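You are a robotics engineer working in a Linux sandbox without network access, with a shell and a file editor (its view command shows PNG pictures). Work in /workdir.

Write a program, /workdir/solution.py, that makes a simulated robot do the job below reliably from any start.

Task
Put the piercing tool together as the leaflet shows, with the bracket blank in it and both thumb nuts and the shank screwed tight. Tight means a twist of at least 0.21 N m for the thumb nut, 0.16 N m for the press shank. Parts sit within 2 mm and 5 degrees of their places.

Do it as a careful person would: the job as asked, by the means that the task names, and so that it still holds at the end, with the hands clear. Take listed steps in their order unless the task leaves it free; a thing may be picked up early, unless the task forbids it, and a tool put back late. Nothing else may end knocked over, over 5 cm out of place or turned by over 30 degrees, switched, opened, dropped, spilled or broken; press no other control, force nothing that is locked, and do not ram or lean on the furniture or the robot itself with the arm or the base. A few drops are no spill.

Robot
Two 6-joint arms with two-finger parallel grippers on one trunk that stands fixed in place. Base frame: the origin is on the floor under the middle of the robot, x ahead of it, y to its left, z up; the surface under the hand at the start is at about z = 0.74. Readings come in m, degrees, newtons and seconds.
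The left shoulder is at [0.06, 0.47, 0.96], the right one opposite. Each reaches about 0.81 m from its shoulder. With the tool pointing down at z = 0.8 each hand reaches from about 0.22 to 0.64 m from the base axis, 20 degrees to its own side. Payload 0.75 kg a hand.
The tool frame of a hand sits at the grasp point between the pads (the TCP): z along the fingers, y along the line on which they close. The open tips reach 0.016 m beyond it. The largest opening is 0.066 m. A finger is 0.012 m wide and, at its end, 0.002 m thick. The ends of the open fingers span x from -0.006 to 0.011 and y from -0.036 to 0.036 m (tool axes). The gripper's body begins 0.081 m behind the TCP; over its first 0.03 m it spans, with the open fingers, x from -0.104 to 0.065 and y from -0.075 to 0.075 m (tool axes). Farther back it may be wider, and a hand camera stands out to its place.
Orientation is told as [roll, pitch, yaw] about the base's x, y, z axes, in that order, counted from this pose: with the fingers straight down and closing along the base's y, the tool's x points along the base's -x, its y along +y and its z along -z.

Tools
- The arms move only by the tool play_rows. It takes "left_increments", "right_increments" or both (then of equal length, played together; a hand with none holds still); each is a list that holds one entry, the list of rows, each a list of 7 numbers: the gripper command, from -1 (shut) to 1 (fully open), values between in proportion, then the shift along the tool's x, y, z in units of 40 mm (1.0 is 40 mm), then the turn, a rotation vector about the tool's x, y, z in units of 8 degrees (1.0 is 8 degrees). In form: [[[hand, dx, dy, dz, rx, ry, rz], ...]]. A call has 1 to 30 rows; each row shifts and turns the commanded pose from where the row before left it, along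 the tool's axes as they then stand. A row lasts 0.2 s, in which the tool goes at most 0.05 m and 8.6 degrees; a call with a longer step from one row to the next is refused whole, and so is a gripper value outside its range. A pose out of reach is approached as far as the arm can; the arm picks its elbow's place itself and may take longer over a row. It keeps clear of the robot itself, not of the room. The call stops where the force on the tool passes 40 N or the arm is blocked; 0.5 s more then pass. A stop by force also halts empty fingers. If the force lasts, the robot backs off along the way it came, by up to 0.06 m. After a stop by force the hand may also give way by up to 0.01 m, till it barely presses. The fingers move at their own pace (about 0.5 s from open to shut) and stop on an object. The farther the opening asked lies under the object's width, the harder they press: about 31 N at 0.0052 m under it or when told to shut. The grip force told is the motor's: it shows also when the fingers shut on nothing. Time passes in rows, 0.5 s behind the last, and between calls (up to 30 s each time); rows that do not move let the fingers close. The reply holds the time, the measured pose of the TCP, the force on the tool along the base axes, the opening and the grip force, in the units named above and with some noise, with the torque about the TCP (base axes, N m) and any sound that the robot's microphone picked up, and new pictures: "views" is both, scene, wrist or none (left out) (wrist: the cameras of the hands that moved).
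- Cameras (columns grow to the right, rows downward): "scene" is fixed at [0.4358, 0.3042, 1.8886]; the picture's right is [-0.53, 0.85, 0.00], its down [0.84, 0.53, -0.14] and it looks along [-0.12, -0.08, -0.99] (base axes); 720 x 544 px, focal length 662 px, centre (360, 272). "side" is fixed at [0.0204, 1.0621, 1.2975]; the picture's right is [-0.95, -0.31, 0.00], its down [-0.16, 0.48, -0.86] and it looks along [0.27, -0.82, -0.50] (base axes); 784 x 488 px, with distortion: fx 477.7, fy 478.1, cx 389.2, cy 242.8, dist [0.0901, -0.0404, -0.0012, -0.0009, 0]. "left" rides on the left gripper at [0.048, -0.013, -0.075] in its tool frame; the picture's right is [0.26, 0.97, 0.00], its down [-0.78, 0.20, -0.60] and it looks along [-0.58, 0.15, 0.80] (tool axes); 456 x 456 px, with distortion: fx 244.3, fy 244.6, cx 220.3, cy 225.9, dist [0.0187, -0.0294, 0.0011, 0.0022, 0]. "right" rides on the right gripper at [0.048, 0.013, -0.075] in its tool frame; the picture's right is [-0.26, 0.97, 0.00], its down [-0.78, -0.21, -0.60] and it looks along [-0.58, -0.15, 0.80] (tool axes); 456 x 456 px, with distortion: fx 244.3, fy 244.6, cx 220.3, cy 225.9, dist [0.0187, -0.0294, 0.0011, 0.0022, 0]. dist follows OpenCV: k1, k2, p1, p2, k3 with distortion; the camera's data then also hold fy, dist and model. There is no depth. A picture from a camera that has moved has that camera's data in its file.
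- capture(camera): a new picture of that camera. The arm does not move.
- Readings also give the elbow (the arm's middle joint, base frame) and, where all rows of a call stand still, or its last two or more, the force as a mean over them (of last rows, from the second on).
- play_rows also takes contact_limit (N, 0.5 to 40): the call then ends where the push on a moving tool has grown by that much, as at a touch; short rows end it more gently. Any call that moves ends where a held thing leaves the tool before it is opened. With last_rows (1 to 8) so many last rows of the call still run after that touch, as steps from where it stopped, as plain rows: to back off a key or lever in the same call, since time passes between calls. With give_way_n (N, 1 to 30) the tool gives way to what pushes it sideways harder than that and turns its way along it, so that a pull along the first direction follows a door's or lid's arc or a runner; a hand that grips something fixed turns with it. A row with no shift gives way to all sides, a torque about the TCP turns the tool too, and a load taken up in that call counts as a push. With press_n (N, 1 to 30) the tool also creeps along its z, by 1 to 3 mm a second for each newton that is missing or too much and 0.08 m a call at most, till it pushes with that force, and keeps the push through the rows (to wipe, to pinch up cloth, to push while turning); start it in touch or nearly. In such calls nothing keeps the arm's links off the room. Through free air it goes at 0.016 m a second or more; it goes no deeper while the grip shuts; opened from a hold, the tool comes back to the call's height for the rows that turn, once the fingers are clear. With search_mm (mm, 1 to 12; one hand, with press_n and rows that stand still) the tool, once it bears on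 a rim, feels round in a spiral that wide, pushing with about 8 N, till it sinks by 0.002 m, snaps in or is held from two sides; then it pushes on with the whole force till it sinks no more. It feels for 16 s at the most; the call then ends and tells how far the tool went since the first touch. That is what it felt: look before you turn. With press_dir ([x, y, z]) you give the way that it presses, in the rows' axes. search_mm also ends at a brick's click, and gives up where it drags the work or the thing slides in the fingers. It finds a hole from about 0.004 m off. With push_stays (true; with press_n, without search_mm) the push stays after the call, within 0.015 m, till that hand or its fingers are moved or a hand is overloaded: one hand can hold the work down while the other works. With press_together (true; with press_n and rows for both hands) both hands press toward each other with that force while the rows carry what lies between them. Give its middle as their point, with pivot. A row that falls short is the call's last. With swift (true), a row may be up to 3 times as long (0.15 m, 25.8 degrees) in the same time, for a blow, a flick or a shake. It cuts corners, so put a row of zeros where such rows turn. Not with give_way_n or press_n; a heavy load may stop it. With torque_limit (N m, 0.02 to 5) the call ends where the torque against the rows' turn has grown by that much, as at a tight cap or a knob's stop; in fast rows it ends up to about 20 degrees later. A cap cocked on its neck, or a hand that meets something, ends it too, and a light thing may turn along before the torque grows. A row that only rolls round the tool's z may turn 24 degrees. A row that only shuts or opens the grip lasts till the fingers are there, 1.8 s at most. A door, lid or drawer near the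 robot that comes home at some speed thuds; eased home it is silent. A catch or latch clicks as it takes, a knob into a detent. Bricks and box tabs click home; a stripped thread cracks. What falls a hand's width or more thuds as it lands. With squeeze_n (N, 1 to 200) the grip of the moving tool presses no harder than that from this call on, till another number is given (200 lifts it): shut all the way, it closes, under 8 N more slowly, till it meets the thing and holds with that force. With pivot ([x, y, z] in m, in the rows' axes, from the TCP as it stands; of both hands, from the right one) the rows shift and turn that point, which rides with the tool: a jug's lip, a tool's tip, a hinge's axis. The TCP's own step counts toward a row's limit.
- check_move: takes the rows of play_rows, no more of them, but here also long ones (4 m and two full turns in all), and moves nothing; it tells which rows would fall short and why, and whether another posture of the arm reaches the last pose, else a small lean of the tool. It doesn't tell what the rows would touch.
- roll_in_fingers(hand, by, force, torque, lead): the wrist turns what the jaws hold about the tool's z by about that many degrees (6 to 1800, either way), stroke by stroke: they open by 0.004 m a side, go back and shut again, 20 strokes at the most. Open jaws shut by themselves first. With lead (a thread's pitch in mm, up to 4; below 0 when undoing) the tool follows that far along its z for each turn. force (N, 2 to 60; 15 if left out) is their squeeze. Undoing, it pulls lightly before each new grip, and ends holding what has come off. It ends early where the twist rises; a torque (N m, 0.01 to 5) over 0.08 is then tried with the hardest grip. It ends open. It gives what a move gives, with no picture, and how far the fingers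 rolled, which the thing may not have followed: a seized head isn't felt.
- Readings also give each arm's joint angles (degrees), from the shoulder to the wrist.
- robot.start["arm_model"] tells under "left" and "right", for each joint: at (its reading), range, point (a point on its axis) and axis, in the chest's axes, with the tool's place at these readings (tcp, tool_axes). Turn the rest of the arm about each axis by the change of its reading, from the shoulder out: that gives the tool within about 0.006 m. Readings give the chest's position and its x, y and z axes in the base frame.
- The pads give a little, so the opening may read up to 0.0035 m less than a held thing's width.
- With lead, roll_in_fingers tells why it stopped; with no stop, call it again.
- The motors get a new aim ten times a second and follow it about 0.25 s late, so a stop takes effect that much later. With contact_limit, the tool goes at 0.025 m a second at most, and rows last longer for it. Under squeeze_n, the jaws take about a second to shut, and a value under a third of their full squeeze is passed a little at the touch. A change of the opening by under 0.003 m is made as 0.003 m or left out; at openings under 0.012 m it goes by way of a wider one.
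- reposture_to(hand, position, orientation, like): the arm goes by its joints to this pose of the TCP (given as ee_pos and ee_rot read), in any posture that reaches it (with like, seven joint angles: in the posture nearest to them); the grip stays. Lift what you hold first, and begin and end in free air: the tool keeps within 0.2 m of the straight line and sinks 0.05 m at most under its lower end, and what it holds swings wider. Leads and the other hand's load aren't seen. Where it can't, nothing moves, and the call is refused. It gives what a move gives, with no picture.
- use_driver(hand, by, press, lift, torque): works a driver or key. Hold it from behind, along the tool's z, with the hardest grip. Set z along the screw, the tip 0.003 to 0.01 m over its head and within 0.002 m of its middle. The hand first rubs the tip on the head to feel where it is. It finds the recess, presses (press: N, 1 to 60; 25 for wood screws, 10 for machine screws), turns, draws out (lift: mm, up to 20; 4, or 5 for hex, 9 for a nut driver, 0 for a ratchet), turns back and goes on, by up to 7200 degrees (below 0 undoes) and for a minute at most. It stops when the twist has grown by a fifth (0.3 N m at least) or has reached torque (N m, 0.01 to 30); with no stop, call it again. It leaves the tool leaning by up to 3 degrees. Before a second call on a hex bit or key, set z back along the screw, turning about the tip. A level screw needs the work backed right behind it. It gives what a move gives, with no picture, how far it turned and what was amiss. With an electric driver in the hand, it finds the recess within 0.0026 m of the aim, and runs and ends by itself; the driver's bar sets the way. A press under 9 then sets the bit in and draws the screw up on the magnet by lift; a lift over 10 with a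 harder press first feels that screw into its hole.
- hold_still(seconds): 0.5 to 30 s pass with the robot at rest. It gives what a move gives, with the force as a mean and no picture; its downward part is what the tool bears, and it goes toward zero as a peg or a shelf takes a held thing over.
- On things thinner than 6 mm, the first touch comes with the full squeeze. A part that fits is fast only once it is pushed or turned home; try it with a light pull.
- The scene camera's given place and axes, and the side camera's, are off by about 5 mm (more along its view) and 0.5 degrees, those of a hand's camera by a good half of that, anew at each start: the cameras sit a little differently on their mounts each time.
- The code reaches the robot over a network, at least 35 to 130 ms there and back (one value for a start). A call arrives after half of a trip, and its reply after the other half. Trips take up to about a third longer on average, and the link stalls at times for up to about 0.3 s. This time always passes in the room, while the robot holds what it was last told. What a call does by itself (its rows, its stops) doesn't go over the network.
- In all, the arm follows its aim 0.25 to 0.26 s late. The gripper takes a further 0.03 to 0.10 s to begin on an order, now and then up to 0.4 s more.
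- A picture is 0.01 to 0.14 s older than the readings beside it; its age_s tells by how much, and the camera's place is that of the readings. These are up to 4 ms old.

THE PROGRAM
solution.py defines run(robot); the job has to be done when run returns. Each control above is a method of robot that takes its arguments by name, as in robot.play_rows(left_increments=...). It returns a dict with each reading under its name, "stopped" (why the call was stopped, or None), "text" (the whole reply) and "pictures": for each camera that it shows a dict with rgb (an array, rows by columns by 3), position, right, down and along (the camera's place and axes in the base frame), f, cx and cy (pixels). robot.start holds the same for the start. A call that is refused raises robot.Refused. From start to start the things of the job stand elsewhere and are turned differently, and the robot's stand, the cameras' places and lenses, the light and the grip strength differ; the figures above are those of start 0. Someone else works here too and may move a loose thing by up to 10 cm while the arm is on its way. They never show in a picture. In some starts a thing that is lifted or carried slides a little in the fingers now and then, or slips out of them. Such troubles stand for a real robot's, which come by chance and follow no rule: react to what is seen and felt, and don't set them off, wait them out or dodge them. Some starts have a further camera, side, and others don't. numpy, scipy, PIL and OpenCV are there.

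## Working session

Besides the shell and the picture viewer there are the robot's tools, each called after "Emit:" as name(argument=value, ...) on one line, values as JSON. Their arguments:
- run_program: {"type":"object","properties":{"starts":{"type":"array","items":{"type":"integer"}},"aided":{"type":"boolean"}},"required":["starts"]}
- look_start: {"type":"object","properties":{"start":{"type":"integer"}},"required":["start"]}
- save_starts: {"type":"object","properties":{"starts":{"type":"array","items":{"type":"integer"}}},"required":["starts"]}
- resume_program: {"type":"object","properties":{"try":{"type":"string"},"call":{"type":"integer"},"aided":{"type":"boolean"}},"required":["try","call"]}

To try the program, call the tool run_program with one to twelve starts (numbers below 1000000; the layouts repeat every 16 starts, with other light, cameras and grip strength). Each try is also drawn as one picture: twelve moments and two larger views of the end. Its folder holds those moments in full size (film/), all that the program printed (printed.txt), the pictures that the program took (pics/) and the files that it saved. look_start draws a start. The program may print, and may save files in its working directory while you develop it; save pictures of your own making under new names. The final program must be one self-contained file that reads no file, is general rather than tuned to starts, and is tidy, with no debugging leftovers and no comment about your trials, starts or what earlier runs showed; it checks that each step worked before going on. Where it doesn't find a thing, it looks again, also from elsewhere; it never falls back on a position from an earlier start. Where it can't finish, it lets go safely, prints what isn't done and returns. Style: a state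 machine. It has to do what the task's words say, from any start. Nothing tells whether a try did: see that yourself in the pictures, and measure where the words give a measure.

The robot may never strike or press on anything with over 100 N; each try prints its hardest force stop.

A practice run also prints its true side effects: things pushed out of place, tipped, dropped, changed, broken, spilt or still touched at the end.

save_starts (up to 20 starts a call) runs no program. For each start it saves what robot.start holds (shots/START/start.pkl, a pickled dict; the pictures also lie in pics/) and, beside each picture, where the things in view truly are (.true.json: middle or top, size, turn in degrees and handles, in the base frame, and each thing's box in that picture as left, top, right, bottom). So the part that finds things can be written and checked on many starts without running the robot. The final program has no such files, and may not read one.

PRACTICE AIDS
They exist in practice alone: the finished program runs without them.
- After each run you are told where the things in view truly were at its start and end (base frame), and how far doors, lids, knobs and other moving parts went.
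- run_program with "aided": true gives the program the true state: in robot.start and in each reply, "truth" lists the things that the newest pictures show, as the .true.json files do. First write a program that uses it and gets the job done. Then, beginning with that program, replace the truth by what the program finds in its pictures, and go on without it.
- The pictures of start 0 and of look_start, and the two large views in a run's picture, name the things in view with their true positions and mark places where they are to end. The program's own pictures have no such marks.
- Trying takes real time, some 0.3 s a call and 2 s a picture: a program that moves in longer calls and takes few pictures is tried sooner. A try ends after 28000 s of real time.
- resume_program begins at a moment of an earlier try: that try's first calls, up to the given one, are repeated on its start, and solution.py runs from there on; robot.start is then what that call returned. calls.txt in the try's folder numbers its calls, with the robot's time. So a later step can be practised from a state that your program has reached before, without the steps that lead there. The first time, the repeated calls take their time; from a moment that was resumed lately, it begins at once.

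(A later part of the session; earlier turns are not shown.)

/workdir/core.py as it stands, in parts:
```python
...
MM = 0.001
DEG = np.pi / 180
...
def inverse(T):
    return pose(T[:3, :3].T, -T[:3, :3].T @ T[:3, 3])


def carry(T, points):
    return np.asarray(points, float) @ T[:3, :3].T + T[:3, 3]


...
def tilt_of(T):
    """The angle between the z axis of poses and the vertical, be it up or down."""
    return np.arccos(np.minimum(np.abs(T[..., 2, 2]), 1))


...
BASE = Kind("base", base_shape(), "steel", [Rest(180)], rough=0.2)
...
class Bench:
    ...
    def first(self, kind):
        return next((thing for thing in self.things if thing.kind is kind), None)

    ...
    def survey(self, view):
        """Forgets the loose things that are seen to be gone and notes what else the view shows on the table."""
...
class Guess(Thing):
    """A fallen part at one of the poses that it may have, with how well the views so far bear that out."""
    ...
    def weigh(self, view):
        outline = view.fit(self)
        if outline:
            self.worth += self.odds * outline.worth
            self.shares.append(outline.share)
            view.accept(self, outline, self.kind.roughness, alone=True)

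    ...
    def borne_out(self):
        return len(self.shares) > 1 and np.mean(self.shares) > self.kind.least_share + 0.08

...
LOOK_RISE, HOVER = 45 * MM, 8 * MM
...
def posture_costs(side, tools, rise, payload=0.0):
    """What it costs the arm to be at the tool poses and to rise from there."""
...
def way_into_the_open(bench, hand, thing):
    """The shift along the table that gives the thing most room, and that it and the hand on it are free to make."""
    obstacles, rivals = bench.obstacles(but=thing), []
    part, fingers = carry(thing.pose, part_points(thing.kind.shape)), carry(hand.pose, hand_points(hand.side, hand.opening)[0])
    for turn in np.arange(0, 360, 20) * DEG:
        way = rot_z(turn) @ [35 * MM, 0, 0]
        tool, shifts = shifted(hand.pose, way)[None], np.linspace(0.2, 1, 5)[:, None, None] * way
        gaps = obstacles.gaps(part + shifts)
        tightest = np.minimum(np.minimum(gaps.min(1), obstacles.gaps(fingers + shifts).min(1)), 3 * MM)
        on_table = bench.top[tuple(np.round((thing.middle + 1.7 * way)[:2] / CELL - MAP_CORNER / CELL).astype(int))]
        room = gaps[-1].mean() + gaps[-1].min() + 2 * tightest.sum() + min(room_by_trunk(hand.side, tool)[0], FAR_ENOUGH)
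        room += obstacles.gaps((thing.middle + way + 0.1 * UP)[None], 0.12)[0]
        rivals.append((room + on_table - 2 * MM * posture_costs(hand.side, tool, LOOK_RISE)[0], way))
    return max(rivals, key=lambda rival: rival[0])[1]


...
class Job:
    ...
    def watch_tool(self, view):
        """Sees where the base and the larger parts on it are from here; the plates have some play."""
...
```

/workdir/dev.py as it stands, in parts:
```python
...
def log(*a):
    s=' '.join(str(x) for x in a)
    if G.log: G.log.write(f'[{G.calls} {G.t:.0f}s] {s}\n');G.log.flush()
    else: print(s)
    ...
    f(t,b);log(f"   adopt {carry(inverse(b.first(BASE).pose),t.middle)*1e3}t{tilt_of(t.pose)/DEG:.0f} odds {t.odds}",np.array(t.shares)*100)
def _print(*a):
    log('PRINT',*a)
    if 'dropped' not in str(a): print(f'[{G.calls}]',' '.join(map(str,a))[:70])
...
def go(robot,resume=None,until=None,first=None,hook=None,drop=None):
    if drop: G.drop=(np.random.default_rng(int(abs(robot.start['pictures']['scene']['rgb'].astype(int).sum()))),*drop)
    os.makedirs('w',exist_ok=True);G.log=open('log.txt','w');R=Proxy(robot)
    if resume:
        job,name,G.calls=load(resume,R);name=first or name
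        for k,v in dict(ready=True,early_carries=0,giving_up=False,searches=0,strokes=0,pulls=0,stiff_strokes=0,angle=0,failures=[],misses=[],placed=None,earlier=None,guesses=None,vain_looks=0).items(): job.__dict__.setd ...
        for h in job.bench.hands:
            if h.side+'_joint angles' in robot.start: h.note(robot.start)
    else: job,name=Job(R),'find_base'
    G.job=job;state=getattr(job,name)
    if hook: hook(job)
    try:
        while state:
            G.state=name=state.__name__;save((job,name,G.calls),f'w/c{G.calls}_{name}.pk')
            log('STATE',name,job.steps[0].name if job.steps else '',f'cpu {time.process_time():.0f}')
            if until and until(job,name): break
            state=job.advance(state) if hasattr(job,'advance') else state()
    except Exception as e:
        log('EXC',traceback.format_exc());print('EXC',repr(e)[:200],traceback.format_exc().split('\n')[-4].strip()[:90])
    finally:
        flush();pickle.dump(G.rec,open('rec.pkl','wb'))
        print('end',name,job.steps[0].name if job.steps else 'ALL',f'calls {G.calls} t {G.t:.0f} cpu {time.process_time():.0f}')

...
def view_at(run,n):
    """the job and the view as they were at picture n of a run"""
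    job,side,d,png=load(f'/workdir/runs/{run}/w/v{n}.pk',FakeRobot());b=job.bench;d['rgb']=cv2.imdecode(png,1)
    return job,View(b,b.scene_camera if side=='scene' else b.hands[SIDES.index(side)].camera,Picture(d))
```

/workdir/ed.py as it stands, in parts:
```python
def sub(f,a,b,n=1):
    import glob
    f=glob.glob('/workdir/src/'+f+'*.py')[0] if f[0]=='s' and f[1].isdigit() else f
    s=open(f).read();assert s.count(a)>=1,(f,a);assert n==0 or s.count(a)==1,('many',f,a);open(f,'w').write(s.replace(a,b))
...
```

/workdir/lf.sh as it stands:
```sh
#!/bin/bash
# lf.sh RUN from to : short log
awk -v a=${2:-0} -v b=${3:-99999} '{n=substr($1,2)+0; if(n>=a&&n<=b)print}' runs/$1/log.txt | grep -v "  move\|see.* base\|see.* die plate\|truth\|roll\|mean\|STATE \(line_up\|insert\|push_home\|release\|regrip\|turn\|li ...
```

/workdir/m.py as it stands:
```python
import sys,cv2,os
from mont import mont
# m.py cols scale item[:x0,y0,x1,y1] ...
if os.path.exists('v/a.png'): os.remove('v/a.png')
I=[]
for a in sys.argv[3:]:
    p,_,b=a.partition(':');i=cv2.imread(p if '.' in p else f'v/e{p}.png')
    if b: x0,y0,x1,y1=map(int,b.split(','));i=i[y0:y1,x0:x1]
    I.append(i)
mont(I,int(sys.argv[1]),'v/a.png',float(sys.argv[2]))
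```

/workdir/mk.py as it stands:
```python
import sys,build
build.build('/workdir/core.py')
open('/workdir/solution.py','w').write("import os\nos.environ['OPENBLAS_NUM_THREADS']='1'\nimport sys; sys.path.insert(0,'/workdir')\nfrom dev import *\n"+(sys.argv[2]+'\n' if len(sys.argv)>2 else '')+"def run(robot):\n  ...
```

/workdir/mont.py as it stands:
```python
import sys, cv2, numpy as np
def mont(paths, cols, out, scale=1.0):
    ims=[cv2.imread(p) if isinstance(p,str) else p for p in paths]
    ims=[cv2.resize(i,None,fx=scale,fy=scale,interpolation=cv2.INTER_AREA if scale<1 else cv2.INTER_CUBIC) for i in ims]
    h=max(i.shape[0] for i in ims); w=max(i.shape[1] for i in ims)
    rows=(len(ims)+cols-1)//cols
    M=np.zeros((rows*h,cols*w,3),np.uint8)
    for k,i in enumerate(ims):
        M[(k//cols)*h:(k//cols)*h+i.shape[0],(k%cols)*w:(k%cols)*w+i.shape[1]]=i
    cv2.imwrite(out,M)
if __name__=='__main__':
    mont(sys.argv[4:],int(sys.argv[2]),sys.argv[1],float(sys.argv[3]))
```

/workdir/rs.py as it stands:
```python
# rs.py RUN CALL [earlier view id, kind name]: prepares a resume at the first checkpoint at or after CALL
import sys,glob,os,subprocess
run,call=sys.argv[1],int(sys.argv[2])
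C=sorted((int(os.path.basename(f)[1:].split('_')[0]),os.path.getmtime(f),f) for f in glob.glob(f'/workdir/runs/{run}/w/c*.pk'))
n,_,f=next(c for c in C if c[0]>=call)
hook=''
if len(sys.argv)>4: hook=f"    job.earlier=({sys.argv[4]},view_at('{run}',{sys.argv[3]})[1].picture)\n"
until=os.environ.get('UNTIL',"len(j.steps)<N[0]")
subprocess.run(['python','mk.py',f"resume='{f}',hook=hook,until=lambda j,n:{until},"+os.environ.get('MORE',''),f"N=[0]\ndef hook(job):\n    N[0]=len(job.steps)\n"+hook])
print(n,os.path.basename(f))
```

```bash
cd /workdir; cat src/s44_belief.py | sed -n 1,90p; cat > t_x.py <<'EOF'
import dev,sys
from dev import *
dev.log=lambda *a:None
run=sys.argv[1]
for n in map(int,sys.argv[2:]):
    job,view=view_at(run,n)
    b=job.bench;B=inverse(b.first(BASE).pose)
    Gs=[f for f in b.belief.frames if isinstance(f,Guess) and f not in b.things]
    job.watch_tool(view)
    for g in Gs: g.weigh(view)
    Gs.sort(key=lambda g:-g.worth)
    print(n,len(Gs),Gs[0].kind.least_share)
    for g in Gs[:4]: print('  ',carry(B,g.middle)*1e3,round(tilt_of(g.pose)/DEG),g.odds,round(g.worth,1),np.array(g.shares)*100)
EOF
python t_x.py 045_start83 157 205 216
```

```text
# ------------------------------------------------------------------ what is believed about poses

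class Belief:
    """A Kalman filter over the arms' errors, the cameras' mounts and the things' poses."""

    def __init__(self):
        self.members = []
        self.spread = np.zeros((0, 0))

    def _slot(self, member):
        start = sum(other.size for other in self.members[:self.members.index(member)])
        return slice(start, start + member.size)

    def add(self, member, spread):
        self.members.append(member)
        self.spread = linalg.block_diag(self.spread, spread)

    def remove(self, member):
        slot = self._slot(member)
        self.spread = np.delete(np.delete(self.spread, slot, 0), slot, 1)
        self.members.remove(member)

    def spread_of(self, member):
        return self.spread[self._slot(member), self._slot(member)].copy()

    def rows_of(self, member):
        return np.eye(member.size, len(self.spread), self._slot(member).start)

    def redefine(self, member, rows, noise):
        """From now on the member's error is what rows make of all errors, with some noise."""
        slot, shared = self._slot(member), rows @ self.spread
        self.spread[slot], self.spread[:, slot] = shared, shared.T
        self.spread[slot, slot] = shared @ rows.T + noise

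    def update(self, rows, information, pull, only=None):
        """Takes in a measurement; with only, all other members stay as they are."""
        shared = self.spread @ rows.T
        gain = shared @ np.linalg.inv(np.eye(len(rows)) + information @ rows @ shared)
        learns = self.rows_of(only).any(0) if only else np.ones(len(shared), bool)
        self.spread -= gain @ information @ shared.T * (learns | learns[:, None])
        self.spread = (self.spread + self.spread.T) / 2
        step = gain @ pull
        for member in [only] if only else self.members:
            member.correct(step[self._slot(member)])


class Room:
    """The robot's base frame."""

    def __init__(self, belief):
        self.belief, self.pose = belief, np.eye(4)

    def rows(self):
        return np.zeros((6, len(self.belief.spread)))


class Frame:
    """A pose that is fixed to a parent; rows() tells how it depends on the belief's errors."""
    size = 6

    def __init__(self, parent, local, spread):
        self.belief, self.parent, self.local = parent.belief, parent, local
        self.belief.add(self, spread)

    @property
    def pose(self):
        return self.parent.pose @ self.local

    def rows(self):
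        R = self.parent.pose[:3, :3]
        return lever(R @ self.local[:3, 3]) @ self.parent.rows() + axes_change(R) @ self.belief.rows_of(self)

    def correct(self, step):
        self.local = nudged(self.local, step)

    def seen_from(self, other):
        T, C = self.pose, other.pose
        return inverse(C) @ T, axes_change(C[:3, :3].T) @ (self.rows() - lever(T[:3, 3] - C[:3, 3]) @ other.rows())

    def attach(self, parent):
        """Keeps its pose and goes with another parent from now on."""
        local, rows = self.seen_from(parent)
        self.belief.redefine(self, rows, 0)
        self.parent, self.local = parent, local

    def put(self, parent, local, spread):
        self.belief.redefine(self, 0 * self.belief.rows_of(self), spread)
        self.parent, self.local = parent, local

    def loosen(self, spread):Traceback (most recent call last):
  File "/workdir/t_x.py", line 8, in <module>
    Gs=[f for f in b.belief.frames if isinstance(f,Guess) and f not in b.things]
                   ^^^^^^^^^^^^^^^
AttributeError: 'Belief' object has no attribute 'frames'
```

```bash
cd /workdir; sed -i 's/belief.frames/belief.members/' t_x.py; python t_x.py 045_start83 125 157 168 205 216
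```

```text
125 30 0.5
   [-5.8 57.5  8.1] 90 1.15 283.1 [53.1 55.5 78.4]
   [-5.8 57.5  8.1] 90 1.15 283.1 [53.1 55.5 78.4]
   [-5.8 57.5  8.1] 90 1.15 275.8 [52.6 55.  78.6]
   [-5.8 57.5  8.1] 90 1.15 275.8 [52.6 55.  78.6]
157 30 0.5
   [-24.3  53.5   7.9] 90 1.15 269.4 [54.4 54.1 59.3]
   [-24.3  53.5   7.9] 90 1.15 269.4 [54.4 54.1 59.3]
   [-24.4  53.8   8. ] 90 1.15 255.2 [52.3 58.  59.4]
   [-24.4  53.8   8. ] 90 1.15 255.2 [52.3 58.  59.4]
168 30 0.5
   [-24.6  53.7   8. ] 90 1.15 219.6 [78.3 67.7 72.8]
   [-24.6  53.7   8. ] 90 1.15 219.6 [78.3 67.7 72.8]
   [-24.6  53.8   8. ] 90 1.15 218.3 [78.6 67.7 74. ]
   [-24.6  53.8   8. ] 90 1.15 218.3 [78.6 67.7 74. ]
205 30 0.5
   [-50.2  52.6   7.9] 90 1.15 210.6 [60.3 57.2 44.9]
   [-50.2  52.6   7.9] 90 1.15 210.6 [60.3 57.2 44.9]
   [-50.2  52.8   8. ] 90 1.15 210.4 [55.7 56.2 45.3]
   [-50.2  52.8   8. ] 90 1.15 210.4 [55.7 56.2 45.3]
216 30 0.5
   [-50.   52.3   8. ] 90 1.15 167.8 [50.2 62.1 57. ]
   [-50.   52.3   8. ] 90 1.15 167.8 [50.2 62.1 57. ]
   [-50.   52.4   8. ] 90 1.15 167.1 [49.7 63.5 60.3]
   [-50.   52.4   8. ] 90 1.15 167.1 [49.7 63.5 60.3]
```

```bash
cd /workdir; cat ed.py; python - <<'EOF'
from ed import *
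sub('s70',"rivals.append((room + on_table - 2 * MM * posture_costs(hand.side, tool, LOOK_RISE)[0], way))","rivals.append((room + on_table - 2 * MM * min(posture_costs(hand.side, tool, LOOK_RISE)[0], 5), way))")
sub('s62',"np.mean(self.shares) > self.kind.least_share + 0.08","np.mean(self.shares) > self.kind.least_share + 0.02")
EOF
python - <<'EOF'
s=open('/workdir/dev.py').read()
s=s.replace('''def _print(*a):''','''_bo=Guess.borne_out.fget
def _borne(t):
    r=_bo(t)
    if not r: log(f"   reject t{tilt_of(t.pose)/DEG:.0f}",t.middle*1e3,np.array(t.shares)*100)
    return r
Guess.borne_out=property(_borne)
def _print(*a):''')
s=s.replace("earlier=None,guesses=None","earlier=None,fallen_poses=None")
open('/workdir/dev.py','w').write(s)
EOF
./lf.sh 044_start83 400 470 | grep "STATE\|DROP\|LANDED\|plan\|adopt\|PRINT\|survey" | head -30
```

```text
def sub(f,a,b,n=1):
    import glob
    f=glob.glob('/workdir/src/'+f+'*.py')[0] if f[0]=='s' and f[1].isdigit() else f
    s=open(f).read();assert s.count(a)>=1,(f,a);assert n==0 or s.count(a)==1,('many',f,a);open(f,'w').write(s.replace(a,b))
def between_marks(f,a,b,new):
    import glob
    f=glob.glob('/workdir/src/'+f+'*.py')[0] if f[0]=='s' and f[1].isdigit() else f
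    s=open(f).read();i=s.index(a);j=s.index(b,i+1) if b else len(s);open(f,'w').write(s[:i]+new+s[j:])
[414] STATE check brass spacer on the right
[417] STATE choose brass spacer on the left
[421] survey421 0.2s + - 
[421] plan spacer(255,277) left lean 6 cost 0.9 stop None
[421] STATE pick brass spacer on the left
[435] DROP brass spacer row 15/24 [-109.5 -55.4 152.5]
[437] PRINT Trouble: dropped
[437] STATE recover brass spacer on the left
[443] STATE choose brass spacer on the left
[447] LANDED brass spacer [-24.4 -95. 9.8] t180 [82.1 0.5 27.9] t0
[447] survey447 0.2s + nut(340,127) - 
[447] STATE search brass spacer on the left
[450] survey450 0.4s + nut(304,-173) nut(265,-35) - 
[455] survey455 0.2s + spacer(340,128) - 
[455] STATE choose brass spacer on the left
[458] survey458 0.2s + nut(340,127) - 
[458] STATE search brass spacer on the left
[461] survey461 0.5s + shank/(601,-145,-104) punch/(675,-186,-82) - 
[463] survey463 0.4s + nut(304,-172) nut(267,-37) - 
[468] survey468 0.3s + spacer(340,127) - 
[468] STATE choose brass spacer on the left
```

```bash
cd /workdir; python rs.py 044_start83 443
```

```text
443 c443_choose.pk
```

Emit:
resume_program(try="044_start83", call=443, aided=true)

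```text
start 83: the program ran to its end; ended at 958 s after 50 calls; force stops 0; side effects: none; picture: runs/046_start83/film.png
truly, at the start (base frame, m): die plate middle [0.301, 0.131, 0.759], turned -122.0 degrees; bracket blank middle [0.371, 0.57, 0.75], turned 103.0 degrees; punch plate middle [0.521, 0.128, 0.745], turned -78.0 degrees; top plate middle [0.487, -0.212, 0.753], turned -94.0 degrees; die bush middle [0.548, 0.343, 0.747], turned -177.0 degrees; brass spacer middle [0.254, 0.277, 0.75], turned 62.0 degrees; die spring middle [0.492, 0.445, 0.759], turned 156.0 degrees; piercing punch middle [0.371, -0.053, 0.745], turned -71.0 degrees; die bush middle [0.326, 0.265, 0.747], turned -112.0 degrees; brass spacer middle [0.447, 0.283, 0.75], turned 70.0 degrees; die spring middle [0.401, 0.288, 0.759], turned -31.0 degrees; piercing punch middle [0.675, -0.182, 0.745], turned 8.0 degrees; thumb nut middle [0.265, -0.035, 0.747], turned 95.0 degrees; thumb nut middle [0.305, -0.171, 0.747], turned -42.0 degrees; press shank middle [0.602, -0.143, 0.753], turned 77.0 degrees; leaflet middle [0.664, 0.135, 0.883], turned -89.0 degrees
truly, at the end (base frame, m): die plate middle [0.435, 0.105, 0.777], turned -90.0 degrees; bracket blank middle [0.435, 0.105, 0.782], turned -90.0 degrees; punch plate middle [0.521, 0.128, 0.745], turned -78.0 degrees; top plate middle [0.487, -0.212, 0.753], turned -94.0 degrees; die bush middle [0.436, 0.146, 0.765], turned 136.0 degrees; brass spacer middle [0.435, 0.188, 0.768], turned 156.0 degrees; die spring middle [0.492, 0.445, 0.759], turned 156.0 degrees; piercing punch middle [0.371, -0.053, 0.745], turned -71.0 degrees; die bush middle [0.436, 0.063, 0.765], turned 172.0 degrees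; brass spacer middle [0.435, 0.021, 0.768], turned -126.0 degrees; die spring middle [0.401, 0.288, 0.759], turned -31.0 degrees; piercing punch middle [0.675, -0.182, 0.745], turned 8.0 degrees; thumb nut middle [0.265, -0.035, 0.747], turned 95.0 degrees; thumb nut middle [0.305, -0.171, 0.747], turned -42.0 degrees; press shank middle [0.602, -0.143, 0.753], turned 77.0 degrees; leaflet middle [0.664, 0.135, 0.883], turned -89.0 degrees
end choose die spring on the right calls 493 t 958 cpu 9
```

```bash
cd /workdir; ./lf.sh 046_start83 | grep "STATE\|DROP\|LANDED\|plan\|adopt\|PRINT\|survey\|reject\|fallen\|DONE" | head -30;  ./lf.sh 044_start84 | grep "DROP\|LANDED\|adopt\|PRINT\|DONE\|fallen" | head -40
```

```text
[443] STATE choose brass spacer on the left
[447] fallen447 brass spacer 112 0.4s [-23.2 -94.7 9.8]t0 [-23.2 -94.7 9.8]t0 [-22.3 -94.4 13.9]t30
[447] STATE find_fallen brass spacer on the left
[453] adopt [-23. -95.5 9.8]t0 odds 1.15 [87.1 88.4 89.8]
[453] STATE choose brass spacer on the left
[457] survey457 0.2s + - 
[457] plan spacer~0 z10(340,127) left lean -0 cost 0.7 stop None
[457] STATE pick brass spacer on the left
[490] STATE check brass spacer on the left
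[493] DONE brass spacer on the left tries 3 misses 0 strokes 0 [ 1.1 -0.1 0. ] tilt 0.1
[493] STATE choose die spring on the right
[71] DONE die plate tries 1 misses 0 strokes 0 [ 0.6 -0.3 -0. ] tilt 0.0
[101] DONE die bush on the right tries 1 misses 0 strokes 0 [-0.4 -0.2 0. ] tilt 0.1
[122] PRINT Trouble: the die bush cannot be brought to its seat as it is held
[217] DONE die bush on the left tries 3 misses 5 strokes 0 [0.4 0. 0. ] tilt 0.1
[257] DONE bracket blank tries 1 misses 0 strokes 0 [ 0.3 -0.4 -0. ] tilt 0.2
[302] DONE brass spacer on the right tries 1 misses 0 strokes 0 [ 1. -0.4 -0. ] tilt 0.0
[320] DROP brass spacer row 9/10 [-79.2 4.8 132.8]
[322] PRINT Trouble: dropped
[351] LANDED brass spacer [88.4 2.2 28. ] t0 [-336.2 -175.1 9.7] t0
[351] fallen351 brass spacer 100 0.4s [-332.8 -188.8 49.7]t0 [-333.1 -188.4 47.7]t30 [-332.5 -189.2 51.7]t15
[351] STATE find_fallen brass spacer on the left
[353] fitfallen353 3.1s [-339.9 -186. 28.6]t30
[355] fitfallen355 2.8s [-331.3 -181. 29.2]t29
[358] fitfallen358 2.9s [-337.6 -186.3 28.8]t31
[360] fitfallen360 2.9s [-340.2 -180.8 21.3]t38
[363] fallen363 brass spacer 100 0.3s [-332.8 -189. 49.8]t0 [-333.1 -188.6 47.8]t30 [-332.8 -189. 49.8]t30
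[363] STATE find_fallen brass spacer on the left
[365] fitfallen365 3.1s [-339.9 -187. 34.1]t50
[367] fitfallen367 2.7s [-331. -180.8 31.5]t30
[370] fitfallen370 3.0s [-336.2 -185.4 23.8]t29
[418] DONE brass spacer on the left tries 5 misses 0 strokes 0 [ 1.1 -0.1 0. ] tilt 0.0
[435] PRINT Trouble: stopped in row 4 (left hand): the held thing left the tool; the commanded pose is now the measured one
[444] fallen444 die spring 0 0.3s
[491] DONE die spring on the right tries 3 misses 0 strokes 0 [ 0.5 -0.5 0. ] tilt 0.0
[507] DROP die spring row 13/20 [-71.9 -61.6 208.7]
[509] PRINT Trouble: dropped
[518] LANDED die spring [ -13.9 -148.2 11. ] t90 [88.2 2.1 57.1] t0
[518] fallen518 die spring 0 0.3s
[558] DONE die spring on the left tries 3 misses 0 strokes 0 [ 0.9 -0. 0. ] tilt 0.0
[606] DONE punch plate tries 1 misses 0 strokes 0 [ 0.5 -0.4 -0. ] tilt 0.0
[672] DONE piercing punch on the right tries 2 misses 0 strokes 0 [-0. -0.3 -0. ] tilt 0.2
[742] DONE piercing punch on the left tries 2 misses 0 strokes 0 [ 0. -0.3 -0. ] tilt 0.2
[761] DROP top plate row 11/18 [ 207.4 -109.5 125.7]
[763] PRINT Trouble: dropped
[773] LANDED top plate [232.4 -83. 13.3] t0
[773] fallen773 top plate 100 1.6s [226.8 -86.4 20.3]t15 [229.6 -82.2 12.3]t0 [224.4 -93.4 38.3]t30
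[773] STATE find_fallen top plate
[776] fitfallen776 5.0s [223.5 -86.7 28.8]t10
[778] fitfallen778 4.7s [228.9 -83.7 11.4]t1
[858] DONE top plate tries 4 misses 0 strokes 0 [ 0.6 0.2 -0. ] tilt 0.1
```

```bash
cd /workdir; ./lf.sh 044_start84 880 915 | grep "STATE\|DROP\|LANDED" | head -8; ./lf.sh 044_start91 235 260 | grep "STATE\|DROP\|LANDED" | head -8;  ./lf.sh 044_start85 540 570 | grep "STATE\|DROP\|LANDED" | head -8; python rs.py 044_start84 900
```

```text
[880] DROP thumb nut row 11/12 [ 91.7 2.4 129.8]
[882] STATE recover thumb nut on the right
[888] STATE check thumb nut on the right
[895] STATE take_back thumb nut on the right
[906] STATE lose_placed thumb nut on the right
[906] STATE choose thumb nut on the right
[910] LANDED thumb nut [ 52. -6.6 108. ] t180 [111. 101.9 7.1] t0
[910] STATE find_fallen thumb nut on the right
[247] DROP brass spacer row 18/30 [ 32.2 -81.1 149.6]
[249] STATE recover brass spacer on the right
[254] STATE choose brass spacer on the right
[257] LANDED brass spacer [ 88.2 121.2 10. ] t0 [ 83.2 -124.8 9.9] t90
[257] STATE find_fallen brass spacer on the right
[540] STATE choose die spring on the left
[544] STATE pick die spring on the left
[550] STATE slide die spring on the left
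[562] STATE choose die spring on the left
[566] STATE pick die spring on the left
906 c906_lose_placed.pk
```

Emit:
resume_program(try="044_start84", call=906, aided=true)

```text
start 84: the program ran to its end; ended at 1841 s after 288 calls; force stops 0; side effects: none; picture: runs/047_start84/film.png
truly, at the start (base frame, m): die plate middle [0.368, 0.408, 0.759], turned -60.0 degrees; bracket blank middle [0.429, 0.62, 0.75], turned -165.0 degrees; punch plate middle [0.526, 0.524, 0.745], turned -90.0 degrees; top plate middle [0.582, -0.186, 0.753], turned 45.0 degrees; die bush middle [0.372, 0.192, 0.747], turned -133.0 degrees; brass spacer middle [0.339, 0.113, 0.75], turned -133.0 degrees; die spring middle [0.611, 0.393, 0.759], turned -169.0 degrees; piercing punch middle [0.451, -0.14, 0.745], turned -29.0 degrees; die bush middle [0.413, 0.061, 0.747], turned 177.0 degrees; brass spacer middle [0.389, 0.249, 0.75], turned -92.0 degrees; die spring middle [0.298, 0.552, 0.759], turned 152.0 degrees; piercing punch middle [0.431, -0.016, 0.745], turned -50.0 degrees; thumb nut middle [0.369, -0.01, 0.747], turned 167.0 degrees; thumb nut middle [0.585, 0.098, 0.747], turned -44.0 degrees; press shank middle [0.336, -0.147, 0.753], turned 72.0 degrees
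truly, at the end (base frame, m): die plate middle [0.485, 0.204, 0.777], turned 90.0 degrees; bracket blank middle [0.486, 0.204, 0.782], turned -90.0 degrees; punch plate middle [0.486, 0.205, 0.821], turned -90.0 degrees; top plate middle [0.486, 0.205, 0.839], turned -90.0 degrees; die bush middle [0.485, 0.163, 0.765], turned 136.0 degrees; brass spacer middle [0.485, 0.12, 0.768], turned -115.0 degrees; die spring middle [0.485, 0.288, 0.797], turned 7.0 degrees; piercing punch middle [0.486, 0.163, 0.812], turned 114.0 degrees; die bush middle [0.485, 0.246, 0.765], turned -97.0 degrees; brass spacer middle [0.486, 0.289, 0.768], turned 115.0 degrees; die spring middle [0.485, 0.12, 0.797], turned 23.0 degrees; piercing punch middle [0.486, 0.246, 0.812], turned 88.0 degrees; thumb nut middle [0.346, 0.152, 0.754], turned -31.0 degrees; thumb nut middle [0.485, 0.121, 0.848], turned -57.0 degrees; press shank middle [0.336, -0.147, 0.753], turned 72.0 degrees; leaflet middle [0.719, 0.311, 0.883], turned -90.0 degrees
[1008] Trouble: the fingers miss the thumb nut
end choose thumb nut on the left calls 1194 t 1841 cpu 27
```

```bash
cd /workdir; cat > lq.sh <<'EOF'
#!/bin/bash
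# lq.sh RUN from to : key events
./lf.sh $1 ${2:-0} ${3:-99999} | grep "STATE\|DROP\|LANDED\|plan\|adopt\|PRINT\|survey.*(\|reject\|fallen\|DONE\|EXC" | grep -v "STATE \(choose\|pick\|check\)"
EOF
chmod +x lq.sh; ./lq.sh 047_start84 | head -40; python rs.py 044_start91 254
```

```text
[906] STATE lose_placed thumb nut on the right
[910] fallen910 thumb nut 112 1.7s [69.8 26.8 7.3]t0 [69.8 26.8 7.3]t0 [ 49. -13.8 116.2]t45
[910] STATE find_fallen thumb nut on the right
[917] adopt [ 49.2 -9.3 108.1]t0 odds 1.15 [68.3 72.2]
[921] plan nut(585,102) left lean -20 cost 7.7 stop (0, array([413., 42., 0.]))
[921] plan nut~0 z108(473,159) left OTHER lean -136 cost 28.6 stop (1, array([347., 152., 240.]))
[933] STATE set_down thumb nut on the right
[946] plan nut(585,102) left lean -20 cost 6.8 stop (0, array([413., 42., 0.]))
[946] plan nut/(348,151,-120) left lean 38 cost 9.2 stop (0, array([347., 152., 0.]))
[958] STATE set_down thumb nut on the right
[971] plan nut(415,40) left lean -0 cost 1.1 stop None
[971] plan nut/(348,151,-120) left lean 38 cost 9.2 stop (0, array([347., 152., 0.]))
[992] STATE start_thread thumb nut on the right
[1008] PRINT Trouble: the fingers miss the thumb nut
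[1008] STATE recover thumb nut on the right
[1020] STATE return_to_screw thumb nut on the right
[1194] DONE thumb nut on the right tries 8 misses 0 strokes 9 [0.1 0.2 0. ] tilt 0.1
254 c254_choose.pk
```

Emit:
resume_program(try="044_start91", call=254, aided=true)

```text
start 91: the program ran to its end; ended at 631 s after 93 calls; force stops 0; side effects: none; picture: runs/048_start91/film.png
truly, at the start (base frame, m): die plate middle [0.354, 0.383, 0.759], turned 85.0 degrees; bracket blank middle [0.346, 0.558, 0.75], turned 20.0 degrees; punch plate middle [0.559, 0.385, 0.745], turned 62.0 degrees; top plate middle [0.638, -0.258, 0.753], turned 128.0 degrees; die bush middle [0.435, 0.302, 0.747], turned -76.0 degrees; brass spacer middle [0.609, 0.073, 0.75], turned -166.0 degrees; die spring middle [0.301, 0.1, 0.759], turned 126.0 degrees; piercing punch middle [0.367, 0.099, 0.745], turned 134.0 degrees; die bush middle [0.605, 0.128, 0.747], turned 6.0 degrees; brass spacer middle [0.324, 0.185, 0.75], turned -12.0 degrees; die spring middle [0.427, 0.432, 0.759], turned 114.0 degrees; piercing punch middle [0.409, 0.023, 0.745], turned -156.0 degrees; thumb nut middle [0.379, 0.278, 0.747], turned 33.0 degrees; thumb nut middle [0.403, -0.041, 0.747], turned -172.0 degrees; press shank middle [0.346, -0.043, 0.753], turned 104.0 degrees; leaflet middle [0.714, 0.155, 0.883], turned -90.0 degrees
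truly, at the end (base frame, m): die plate middle [0.486, 0.154, 0.777], turned -90.0 degrees; bracket blank middle [0.485, 0.155, 0.782], turned -91.0 degrees; punch plate middle [0.559, 0.385, 0.745], turned 62.0 degrees; top plate middle [0.638, -0.258, 0.753], turned 128.0 degrees; die bush middle [0.486, 0.113, 0.765], turned 117.0 degrees; brass spacer middle [0.609, 0.073, 0.75], turned -166.0 degrees; die spring middle [0.301, 0.1, 0.759], turned 126.0 degrees; piercing punch middle [0.366, 0.101, 0.745], turned 129.0 degrees; die bush middle [0.486, 0.196, 0.765], turned 171.0 degrees; brass spacer middle [0.485, 0.071, 0.768], turned 128.0 degrees; die spring middle [0.427, 0.432, 0.759], turned 114.0 degrees; piercing punch middle [0.409, 0.023, 0.745], turned -156.0 degrees; thumb nut middle [0.379, 0.28, 0.747], turned 27.0 degrees; thumb nut middle [0.403, -0.041, 0.747], turned -172.0 degrees; press shank middle [0.346, -0.043, 0.753], turned 104.0 degrees; leaflet middle [0.714, 0.155, 0.883], turned -90.0 degrees
end choose brass spacer on the left calls 347 t 630 cpu 19
```

```bash
cd /workdir; ./lq.sh 048_start91 | head -40; python rs.py 044_start85 540
```

```text
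[257] fallen257 brass spacer 112 0.4s [ 78.7 -120.7 14.1]t30 [ 79. -121. 12.5]t15 [ 79.4 -121.4 9.9]t0
[257] STATE find_fallen brass spacer on the right
[264] adopt [ 79. -122. 10.6]t90 odds 1.15 [56.7 65.6 65. ]
[268] plan spacer(613,78) left lean 32 cost 4.1 stop None
[268] plan spacer~90 z11(366,80,73) None
[268] plan spacer~90 z11(366,80,73) left OTHER lean -90 cost 103.0 stop None
[275] STATE slide brass spacer on the right
[285] survey285 0.2s + spacer(366,50) - 
[289] fallen289 brass spacer 112 0.4s [ 109.8 -122.1 14.2]t30 [ 110. -122.3 13.2]t75 [ 110. -122.3 13.2]t75
[289] STATE find_fallen brass spacer on the right
[296] adopt [ 110.2 -123.8 10.5]t90 odds 1.15 [64.5 70.4 63. ]
[300] plan spacer(613,78) left lean 32 cost 4.1 stop None
[300] plan spacer~90 z11(365,49,79) left lean 38 cost 6.5 stop None
[347] DONE brass spacer on the right tries 4 misses 0 strokes 0 [ 1.4 -0.2 0. ] tilt 0.0
540 c540_choose.pk
```

Emit:
resume_program(try="044_start85", call=540, aided=true)

```text
start 85: the program ran to its end; ended at 1233 s after 152 calls; force stops 0; side effects: none; picture: runs/049_start85/film.png
truly, at the start (base frame, m): die plate middle [0.394, 0.415, 0.759], turned -179.0 degrees; bracket blank middle [0.449, 0.646, 0.75], turned -106.0 degrees; punch plate middle [0.587, 0.437, 0.745], turned -91.0 degrees; top plate middle [0.579, -0.225, 0.753], turned 102.0 degrees; die bush middle [0.306, 0.199, 0.747], turned 28.0 degrees; brass spacer middle [0.575, 0.232, 0.75], turned -73.0 degrees; die spring middle [0.402, 0.251, 0.759], turned 43.0 degrees; piercing punch middle [0.577, 0.139, 0.745], turned -141.0 degrees; die bush middle [0.457, 0.315, 0.747], turned -17.0 degrees; brass spacer middle [0.495, 0.411, 0.75], turned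 127.0 degrees; die spring middle [0.511, 0.345, 0.759], turned -114.0 degrees; piercing punch middle [0.374, 0.032, 0.745], turned 17.0 degrees; thumb nut middle [0.378, -0.128, 0.747], turned 144.0 degrees; thumb nut middle [0.485, -0.255, 0.747], turned -152.0 degrees; press shank middle [0.408, -0.287, 0.753], turned 12.0 degrees; leaflet middle [0.714, 0.155, 0.883], turned -90.0 degrees
truly, at the end (base frame, m): die plate middle [0.485, 0.154, 0.777], turned -90.0 degrees; bracket blank middle [0.485, 0.154, 0.782], turned -90.0 degrees; punch plate middle [0.587, 0.437, 0.745], turned -91.0 degrees; top plate middle [0.579, -0.225, 0.753], turned 102.0 degrees; die bush middle [0.485, 0.196, 0.765], turned 118.0 degrees; brass spacer middle [0.485, 0.07, 0.768], turned 24.0 degrees; die spring middle [0.485, 0.07, 0.797], turned -2.0 degrees; piercing punch middle [0.577, 0.139, 0.745], turned -141.0 degrees; die bush middle [0.485, 0.113, 0.765], turned -168.0 degrees; brass spacer middle [0.486, 0.239, 0.768], turned 127.0 degrees; die spring middle [0.589, -0.045, 0.751], turned -175.0 degrees; piercing punch middle [0.374, 0.032, 0.745], turned 17.0 degrees; thumb nut middle [0.378, -0.128, 0.747], turned 144.0 degrees; thumb nut middle [0.485, -0.255, 0.747], turned -152.0 degrees; press shank middle [0.408, -0.287, 0.753], turned 12.0 degrees
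[692] Not done: die spring on the left, punch plate, piercing punch on the r
end report die spring on the left calls 692 t 1232 cpu 34
```

```bash
cd /workdir; ./lq.sh 049_start85 | head -50
```

```text
[544] plan die spring/(596,-34,95) None
[544] plan die spring/(596,-34,95) right OTHER lean -111 cost 104.3 stop None
[550] STATE slide die spring on the left
[563] survey563 0.2s + die spring/(599,-55,93) - 
[567] fallen567 die spring 112 0.4s [208.1 107.5 21.5]t30 [208.2 107.8 20.8]t45 [209.1 109.8 15.3]t75
[567] STATE find_fallen die spring on the left
[574] adopt [209.1 112.3 10.1]t90 odds 1.15 [81.6 79.4 77. ]
[578] plan die spring~90 z11(600,-54,94) None
[578] plan die spring~90 z11(600,-54,94) right OTHER lean -111 cost 103.8 stop None
[584] STATE slide die spring on the left
[595] survey595 0.2s + die spring/(593,-54,93) - 
[599] fallen599 die spring 112 0.5s [206.5 101.7 21.5]t30 [206.6 101.9 20.9]t45 [207.6 103.9 15.3]t75
[599] STATE find_fallen die spring on the left
[606] adopt [207.5 106.7 10.2]t90 odds 1.15 [87.5 78.7 77.7]
[610] plan die spring~90 z11(594,-52,93) None
[610] plan die spring~90 z11(594,-52,93) right OTHER lean -111 cost 103.8 stop None
[621] STATE let_be die spring on the left
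[626] fallen626 die spring 112 0.4s [206.8 101.6 21.5]t30 [206.9 101.9 20.9]t45 [207.8 103.9 15.3]t75
[626] STATE find_fallen die spring on the left
[633] adopt [207.1 106.3 10.2]t90 odds 1.15 [86.6 74.8 78.9]
[637] plan die spring~90 z11(593,-52,93) None
[637] plan die spring~90 z11(593,-52,93) right OTHER lean -111 cost 105.3 stop None
[643] STATE slide die spring on the left
[655] survey655 0.2s + die spring/(590,-51,93) - 
[659] fallen659 die spring 112 0.4s [202.8 99.8 21.7]t30 [202.9 100. 21. ]t45 [203.9 102. 15.5]t75
[659] STATE find_fallen die spring on the left
[666] adopt [203.5 104.5 10.3]t90 odds 1.15 [83.3 85.2 76.7]
[670] plan die spring~90 z11(592,-49,95) None
[670] plan die spring~90 z11(592,-49,95) right OTHER lean -111 cost 105.3 stop None
[677] STATE slide die spring on the left
[689] survey689 0.2s + die spring/(591,-46,96) - 
[689] STATE give_up die spring on the left
[689] STATE finish die spring on the left
[692] STATE report die spring on the left
[692] PRINT Not done: die spring on the left, punch plate, piercing punch on the right, piercing punch on the left, top plate, thu
```

```bash
cd /workdir; awk '{n=substr($1,2)+0; if((n>=578&&n<=595)||(n>=640&&n<=655))print}' runs/049_start85/log.txt | grep -v "see.* base" | cut -c1-190; R=runs/049_start85/w; ls $R | grep "^o\(58\|59\|64\|65\)"
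```

```text
[578 982s]    survey578 0.2s +  - 
[578 982s]    plan die spring~90 z11(600,-54,94) None
[578 982s]    plan die spring~90 z11(600,-54,94) right OTHER lean -111 cost 103.8 stop None
[578 982s] STATE pick die spring on the left cpu 9
[579 983s]    grip r 66.0 -> 65.9 0.1 
[581 992s]    move r 879.4 off [ 0.5  0.7  1.  -0.2  0.2 -0.3] F [-7.5 -5.7  0. ] b [ 0.1  0.3 -0.8 -0.2  0.3  0.3] 
[582 992s]    see582 die spring True 0.73 n330 d2.2 [-0.5  1.3 -0.9 -0.5  0.   0. ]
[582 992s]    see582 wooden block True 0.99 n71 d1.8 [0.2 1.  0.6 0.1 0.  0. ]
[583 994s]    grip r 12.7 -> 13.0 0.1 
[584 995s]    move r 27.0 off [-0.5 -0.9 -0.7  0.1  0.2 -0.3] F [1.  0.3 1. ] b [ 0.1  0.2 -0.5 -0.1  0.3  0.3] 
[584 995s] STATE slide die spring on the left cpu 10
[585 996s]    see585 die spring True 0.66 n325 d1.0 [-0.5  0.2  0.2 -0.2  0.  -0.3]
[586 997s]    move r 14.1 off [ 1.4 -0.1  3.2  0.2 -0.1 -0.1] F [-2.9 -2.3  0.7] b [-0.   0.1 -0.7 -0.1  0.3  0.3] 
[587 998s]    move r 3.5 off [-0.3  0.1 -1.1 -0.1 -0.   0.2] F [1.5 1.  1.2] b [ 0.   0.2 -0.7 -0.1  0.3  0.3] 
[588 999s]    move r 3.0 off [-1.  -0.8 -1.4 -0.2  0.3  0.2] F [-4.3 -2.   2.2] b [-0.   0.2 -0.7 -0.1  0.4  0.2] 
[589 1000s]    move r 2.1 off [-0.2 -0.2  1.3 -0.1  0.   0.2] F [-2.  -1.9  3.3] b [ 0.   0.1 -0.7 -0.1  0.4  0.2] 
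[590 1001s]    move r 4.3 off [ 0.6  0.7  4.3  0.1 -0.3  0.3] F [-1.3 -1.4  3.6] b [ 0.  -0.1 -0.7 -0.1  0.4  0.2] 
[591 1003s]    move r 7.3 off [ 2.2  1.6  6.7  0.6 -0.9  0.1] F [-2.4 -1.8  6.8] b [ 0.  -0.3 -0.4 -0.1  0.1  0.2] 
[592 1007s]    move r 36.3 off [-0.5 -3.1 -3.9 -0.4 -0.   0.3] F [ 6.2  3.9 -2.6] b [-0.1  0.2 -0.2 -0.1  0.2  0. ] 
[593 1008s]    move r 45.1 off [-0.8  1.1 -0.8  0.2 -0.   0.4] F [ 0.   0.  -1.8] b [ 0.   0.   0.1  0.2 -0.1 -0.2] 
[594 1009s]    grip r 66.0 -> 65.6 0.1 
[595 1010s]    survey595 0.2s + die spring/(593,-54,93) - 
[595 1010s] STATE choose die spring on the left cpu 10
[640 1129s]    move r 877.1 off [-2.5  0.  -0.8 -0.3 -0.1  0.4] F [-2.9 -3.2  1. ] b [ 0.1 -0.3  0.7 -0.1 -0.1 -0.1] 
[641 1130s]    see641 die spring True 0.84 n203 d5.6 [-1.3 -2.1 -2.6  0.2  0.3  0.2]
[641 1130s]    see641 top plate True 0.91 n831 d4.5 [ 1.4  0.5  3.1 -0.6  0.3  0.4]
[641 1130s]    see641 wooden block True 0.99 n187 d2.4 [ 0.  -0.6  0.2  0.2 -0.7  0. ]
[642 1131s]    grip r 12.7 -> 13.0 0.0 
[643 1132s]    move r 25.9 off [-0.1 -0.9  1.   0.1  0.  -0.2] F [-5.6 -3.9  1.1] b [ 0.1 -0.5  1.  -0.1 -0.2 -0. ] 
[643 1132s] STATE slide die spring on the left cpu 25
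[644 1133s]    see644 die spring True 0.82 n134 d2.3 [-0.2 -0.8 -1.2 -0.1  0.   0.4]
[645 1134s]    move r 16.8 off [-0.8 -0.5 -2.1  0.1  0.3 -0.3] F [-0.9 -0.5  1.2] b [ 0.1 -0.5  1.2 -0.  -0.3  0.1] 
[646 1135s]    move r 2.5 off [ 1.   0.8 -0.8  0.1 -0.1  0. ] F [ 0.2  0.5 -1.7] b [ 0.1 -0.2  0.8 -0.  -0.3  0. ] 
[647 1136s]    move r 1.5 off [ 1.7  0.8  2.  -0.1 -0.4  0.2] F [-2.1 -1.8 -1.2] b [ 0.1 -0.1  0.4 -0.1 -0.2  0. ] 
[648 1137s]    move r 2.8 off [ 0.  -0.5 -1.9 -0.2  0.   0.1] F [ 7.4  5.5 -2.3] b [ 0.1  0.   0.3 -0.1 -0.1 -0. ] 
[649 1138s]    move r 3.0 off [-0.8  0.1  1.6 -0.   0.4 -0. ] F [2.3 1.4 0.1] b [ 0.1 -0.   0.1 -0.1  0.1  0. ] 
[650 1139s]    move r 4.8 off [ 0.6  1.4  3.7  0.5 -0.2 -0.2] F [-3.  -2.3  3.4] b [ 0.1 -0.2  0.3 -0.1 -0.2  0. ] 
[651 1141s]    move r 6.9 off [ 2.2  2.2  6.6  0.8 -0.4 -0.3] F [0.8 0.9 2.9] b [ 0.1 -0.3  0.2  0.  -0.2  0. ] 
[652 1145s]    move r 36.3 off [ 0.9 -0.9  1.5  0.   0.   0. ] F [ 5.9  4.3 -2.6] b [-0.  -0.1  0.2 -0.1 -0.1 -0.1] 
[653 1146s]    move r 45.1 off [ 0.4 -0.1 -0.5 -0.1 -0.2  0.2] F [ 0.8  0.2 -3.2] b [-0.   0.   0.  -0.  -0.1 -0.1] 
[654 1147s]    grip r 66.0 -> 65.8 0.0 
[655 1148s]    survey655 0.2s + die spring/(590,-51,93) - 
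[655 1148s] STATE choose die spring on the left cpu 26
o582.jpg
o585.jpg
o595.jpg
o599.jpg
o641.jpg
o644.jpg
o655.jpg
o659.jpg
```

```bash
cd /workdir; R=runs/049_start85/w; python m.py 3 0.5 $R/o585.jpg $R/o595.jpg $R/o599.jpg:300,100,1212,1012 $R/o644.jpg $R/o655.jpg $R/o582.jpg
```

```text
(no output)
```

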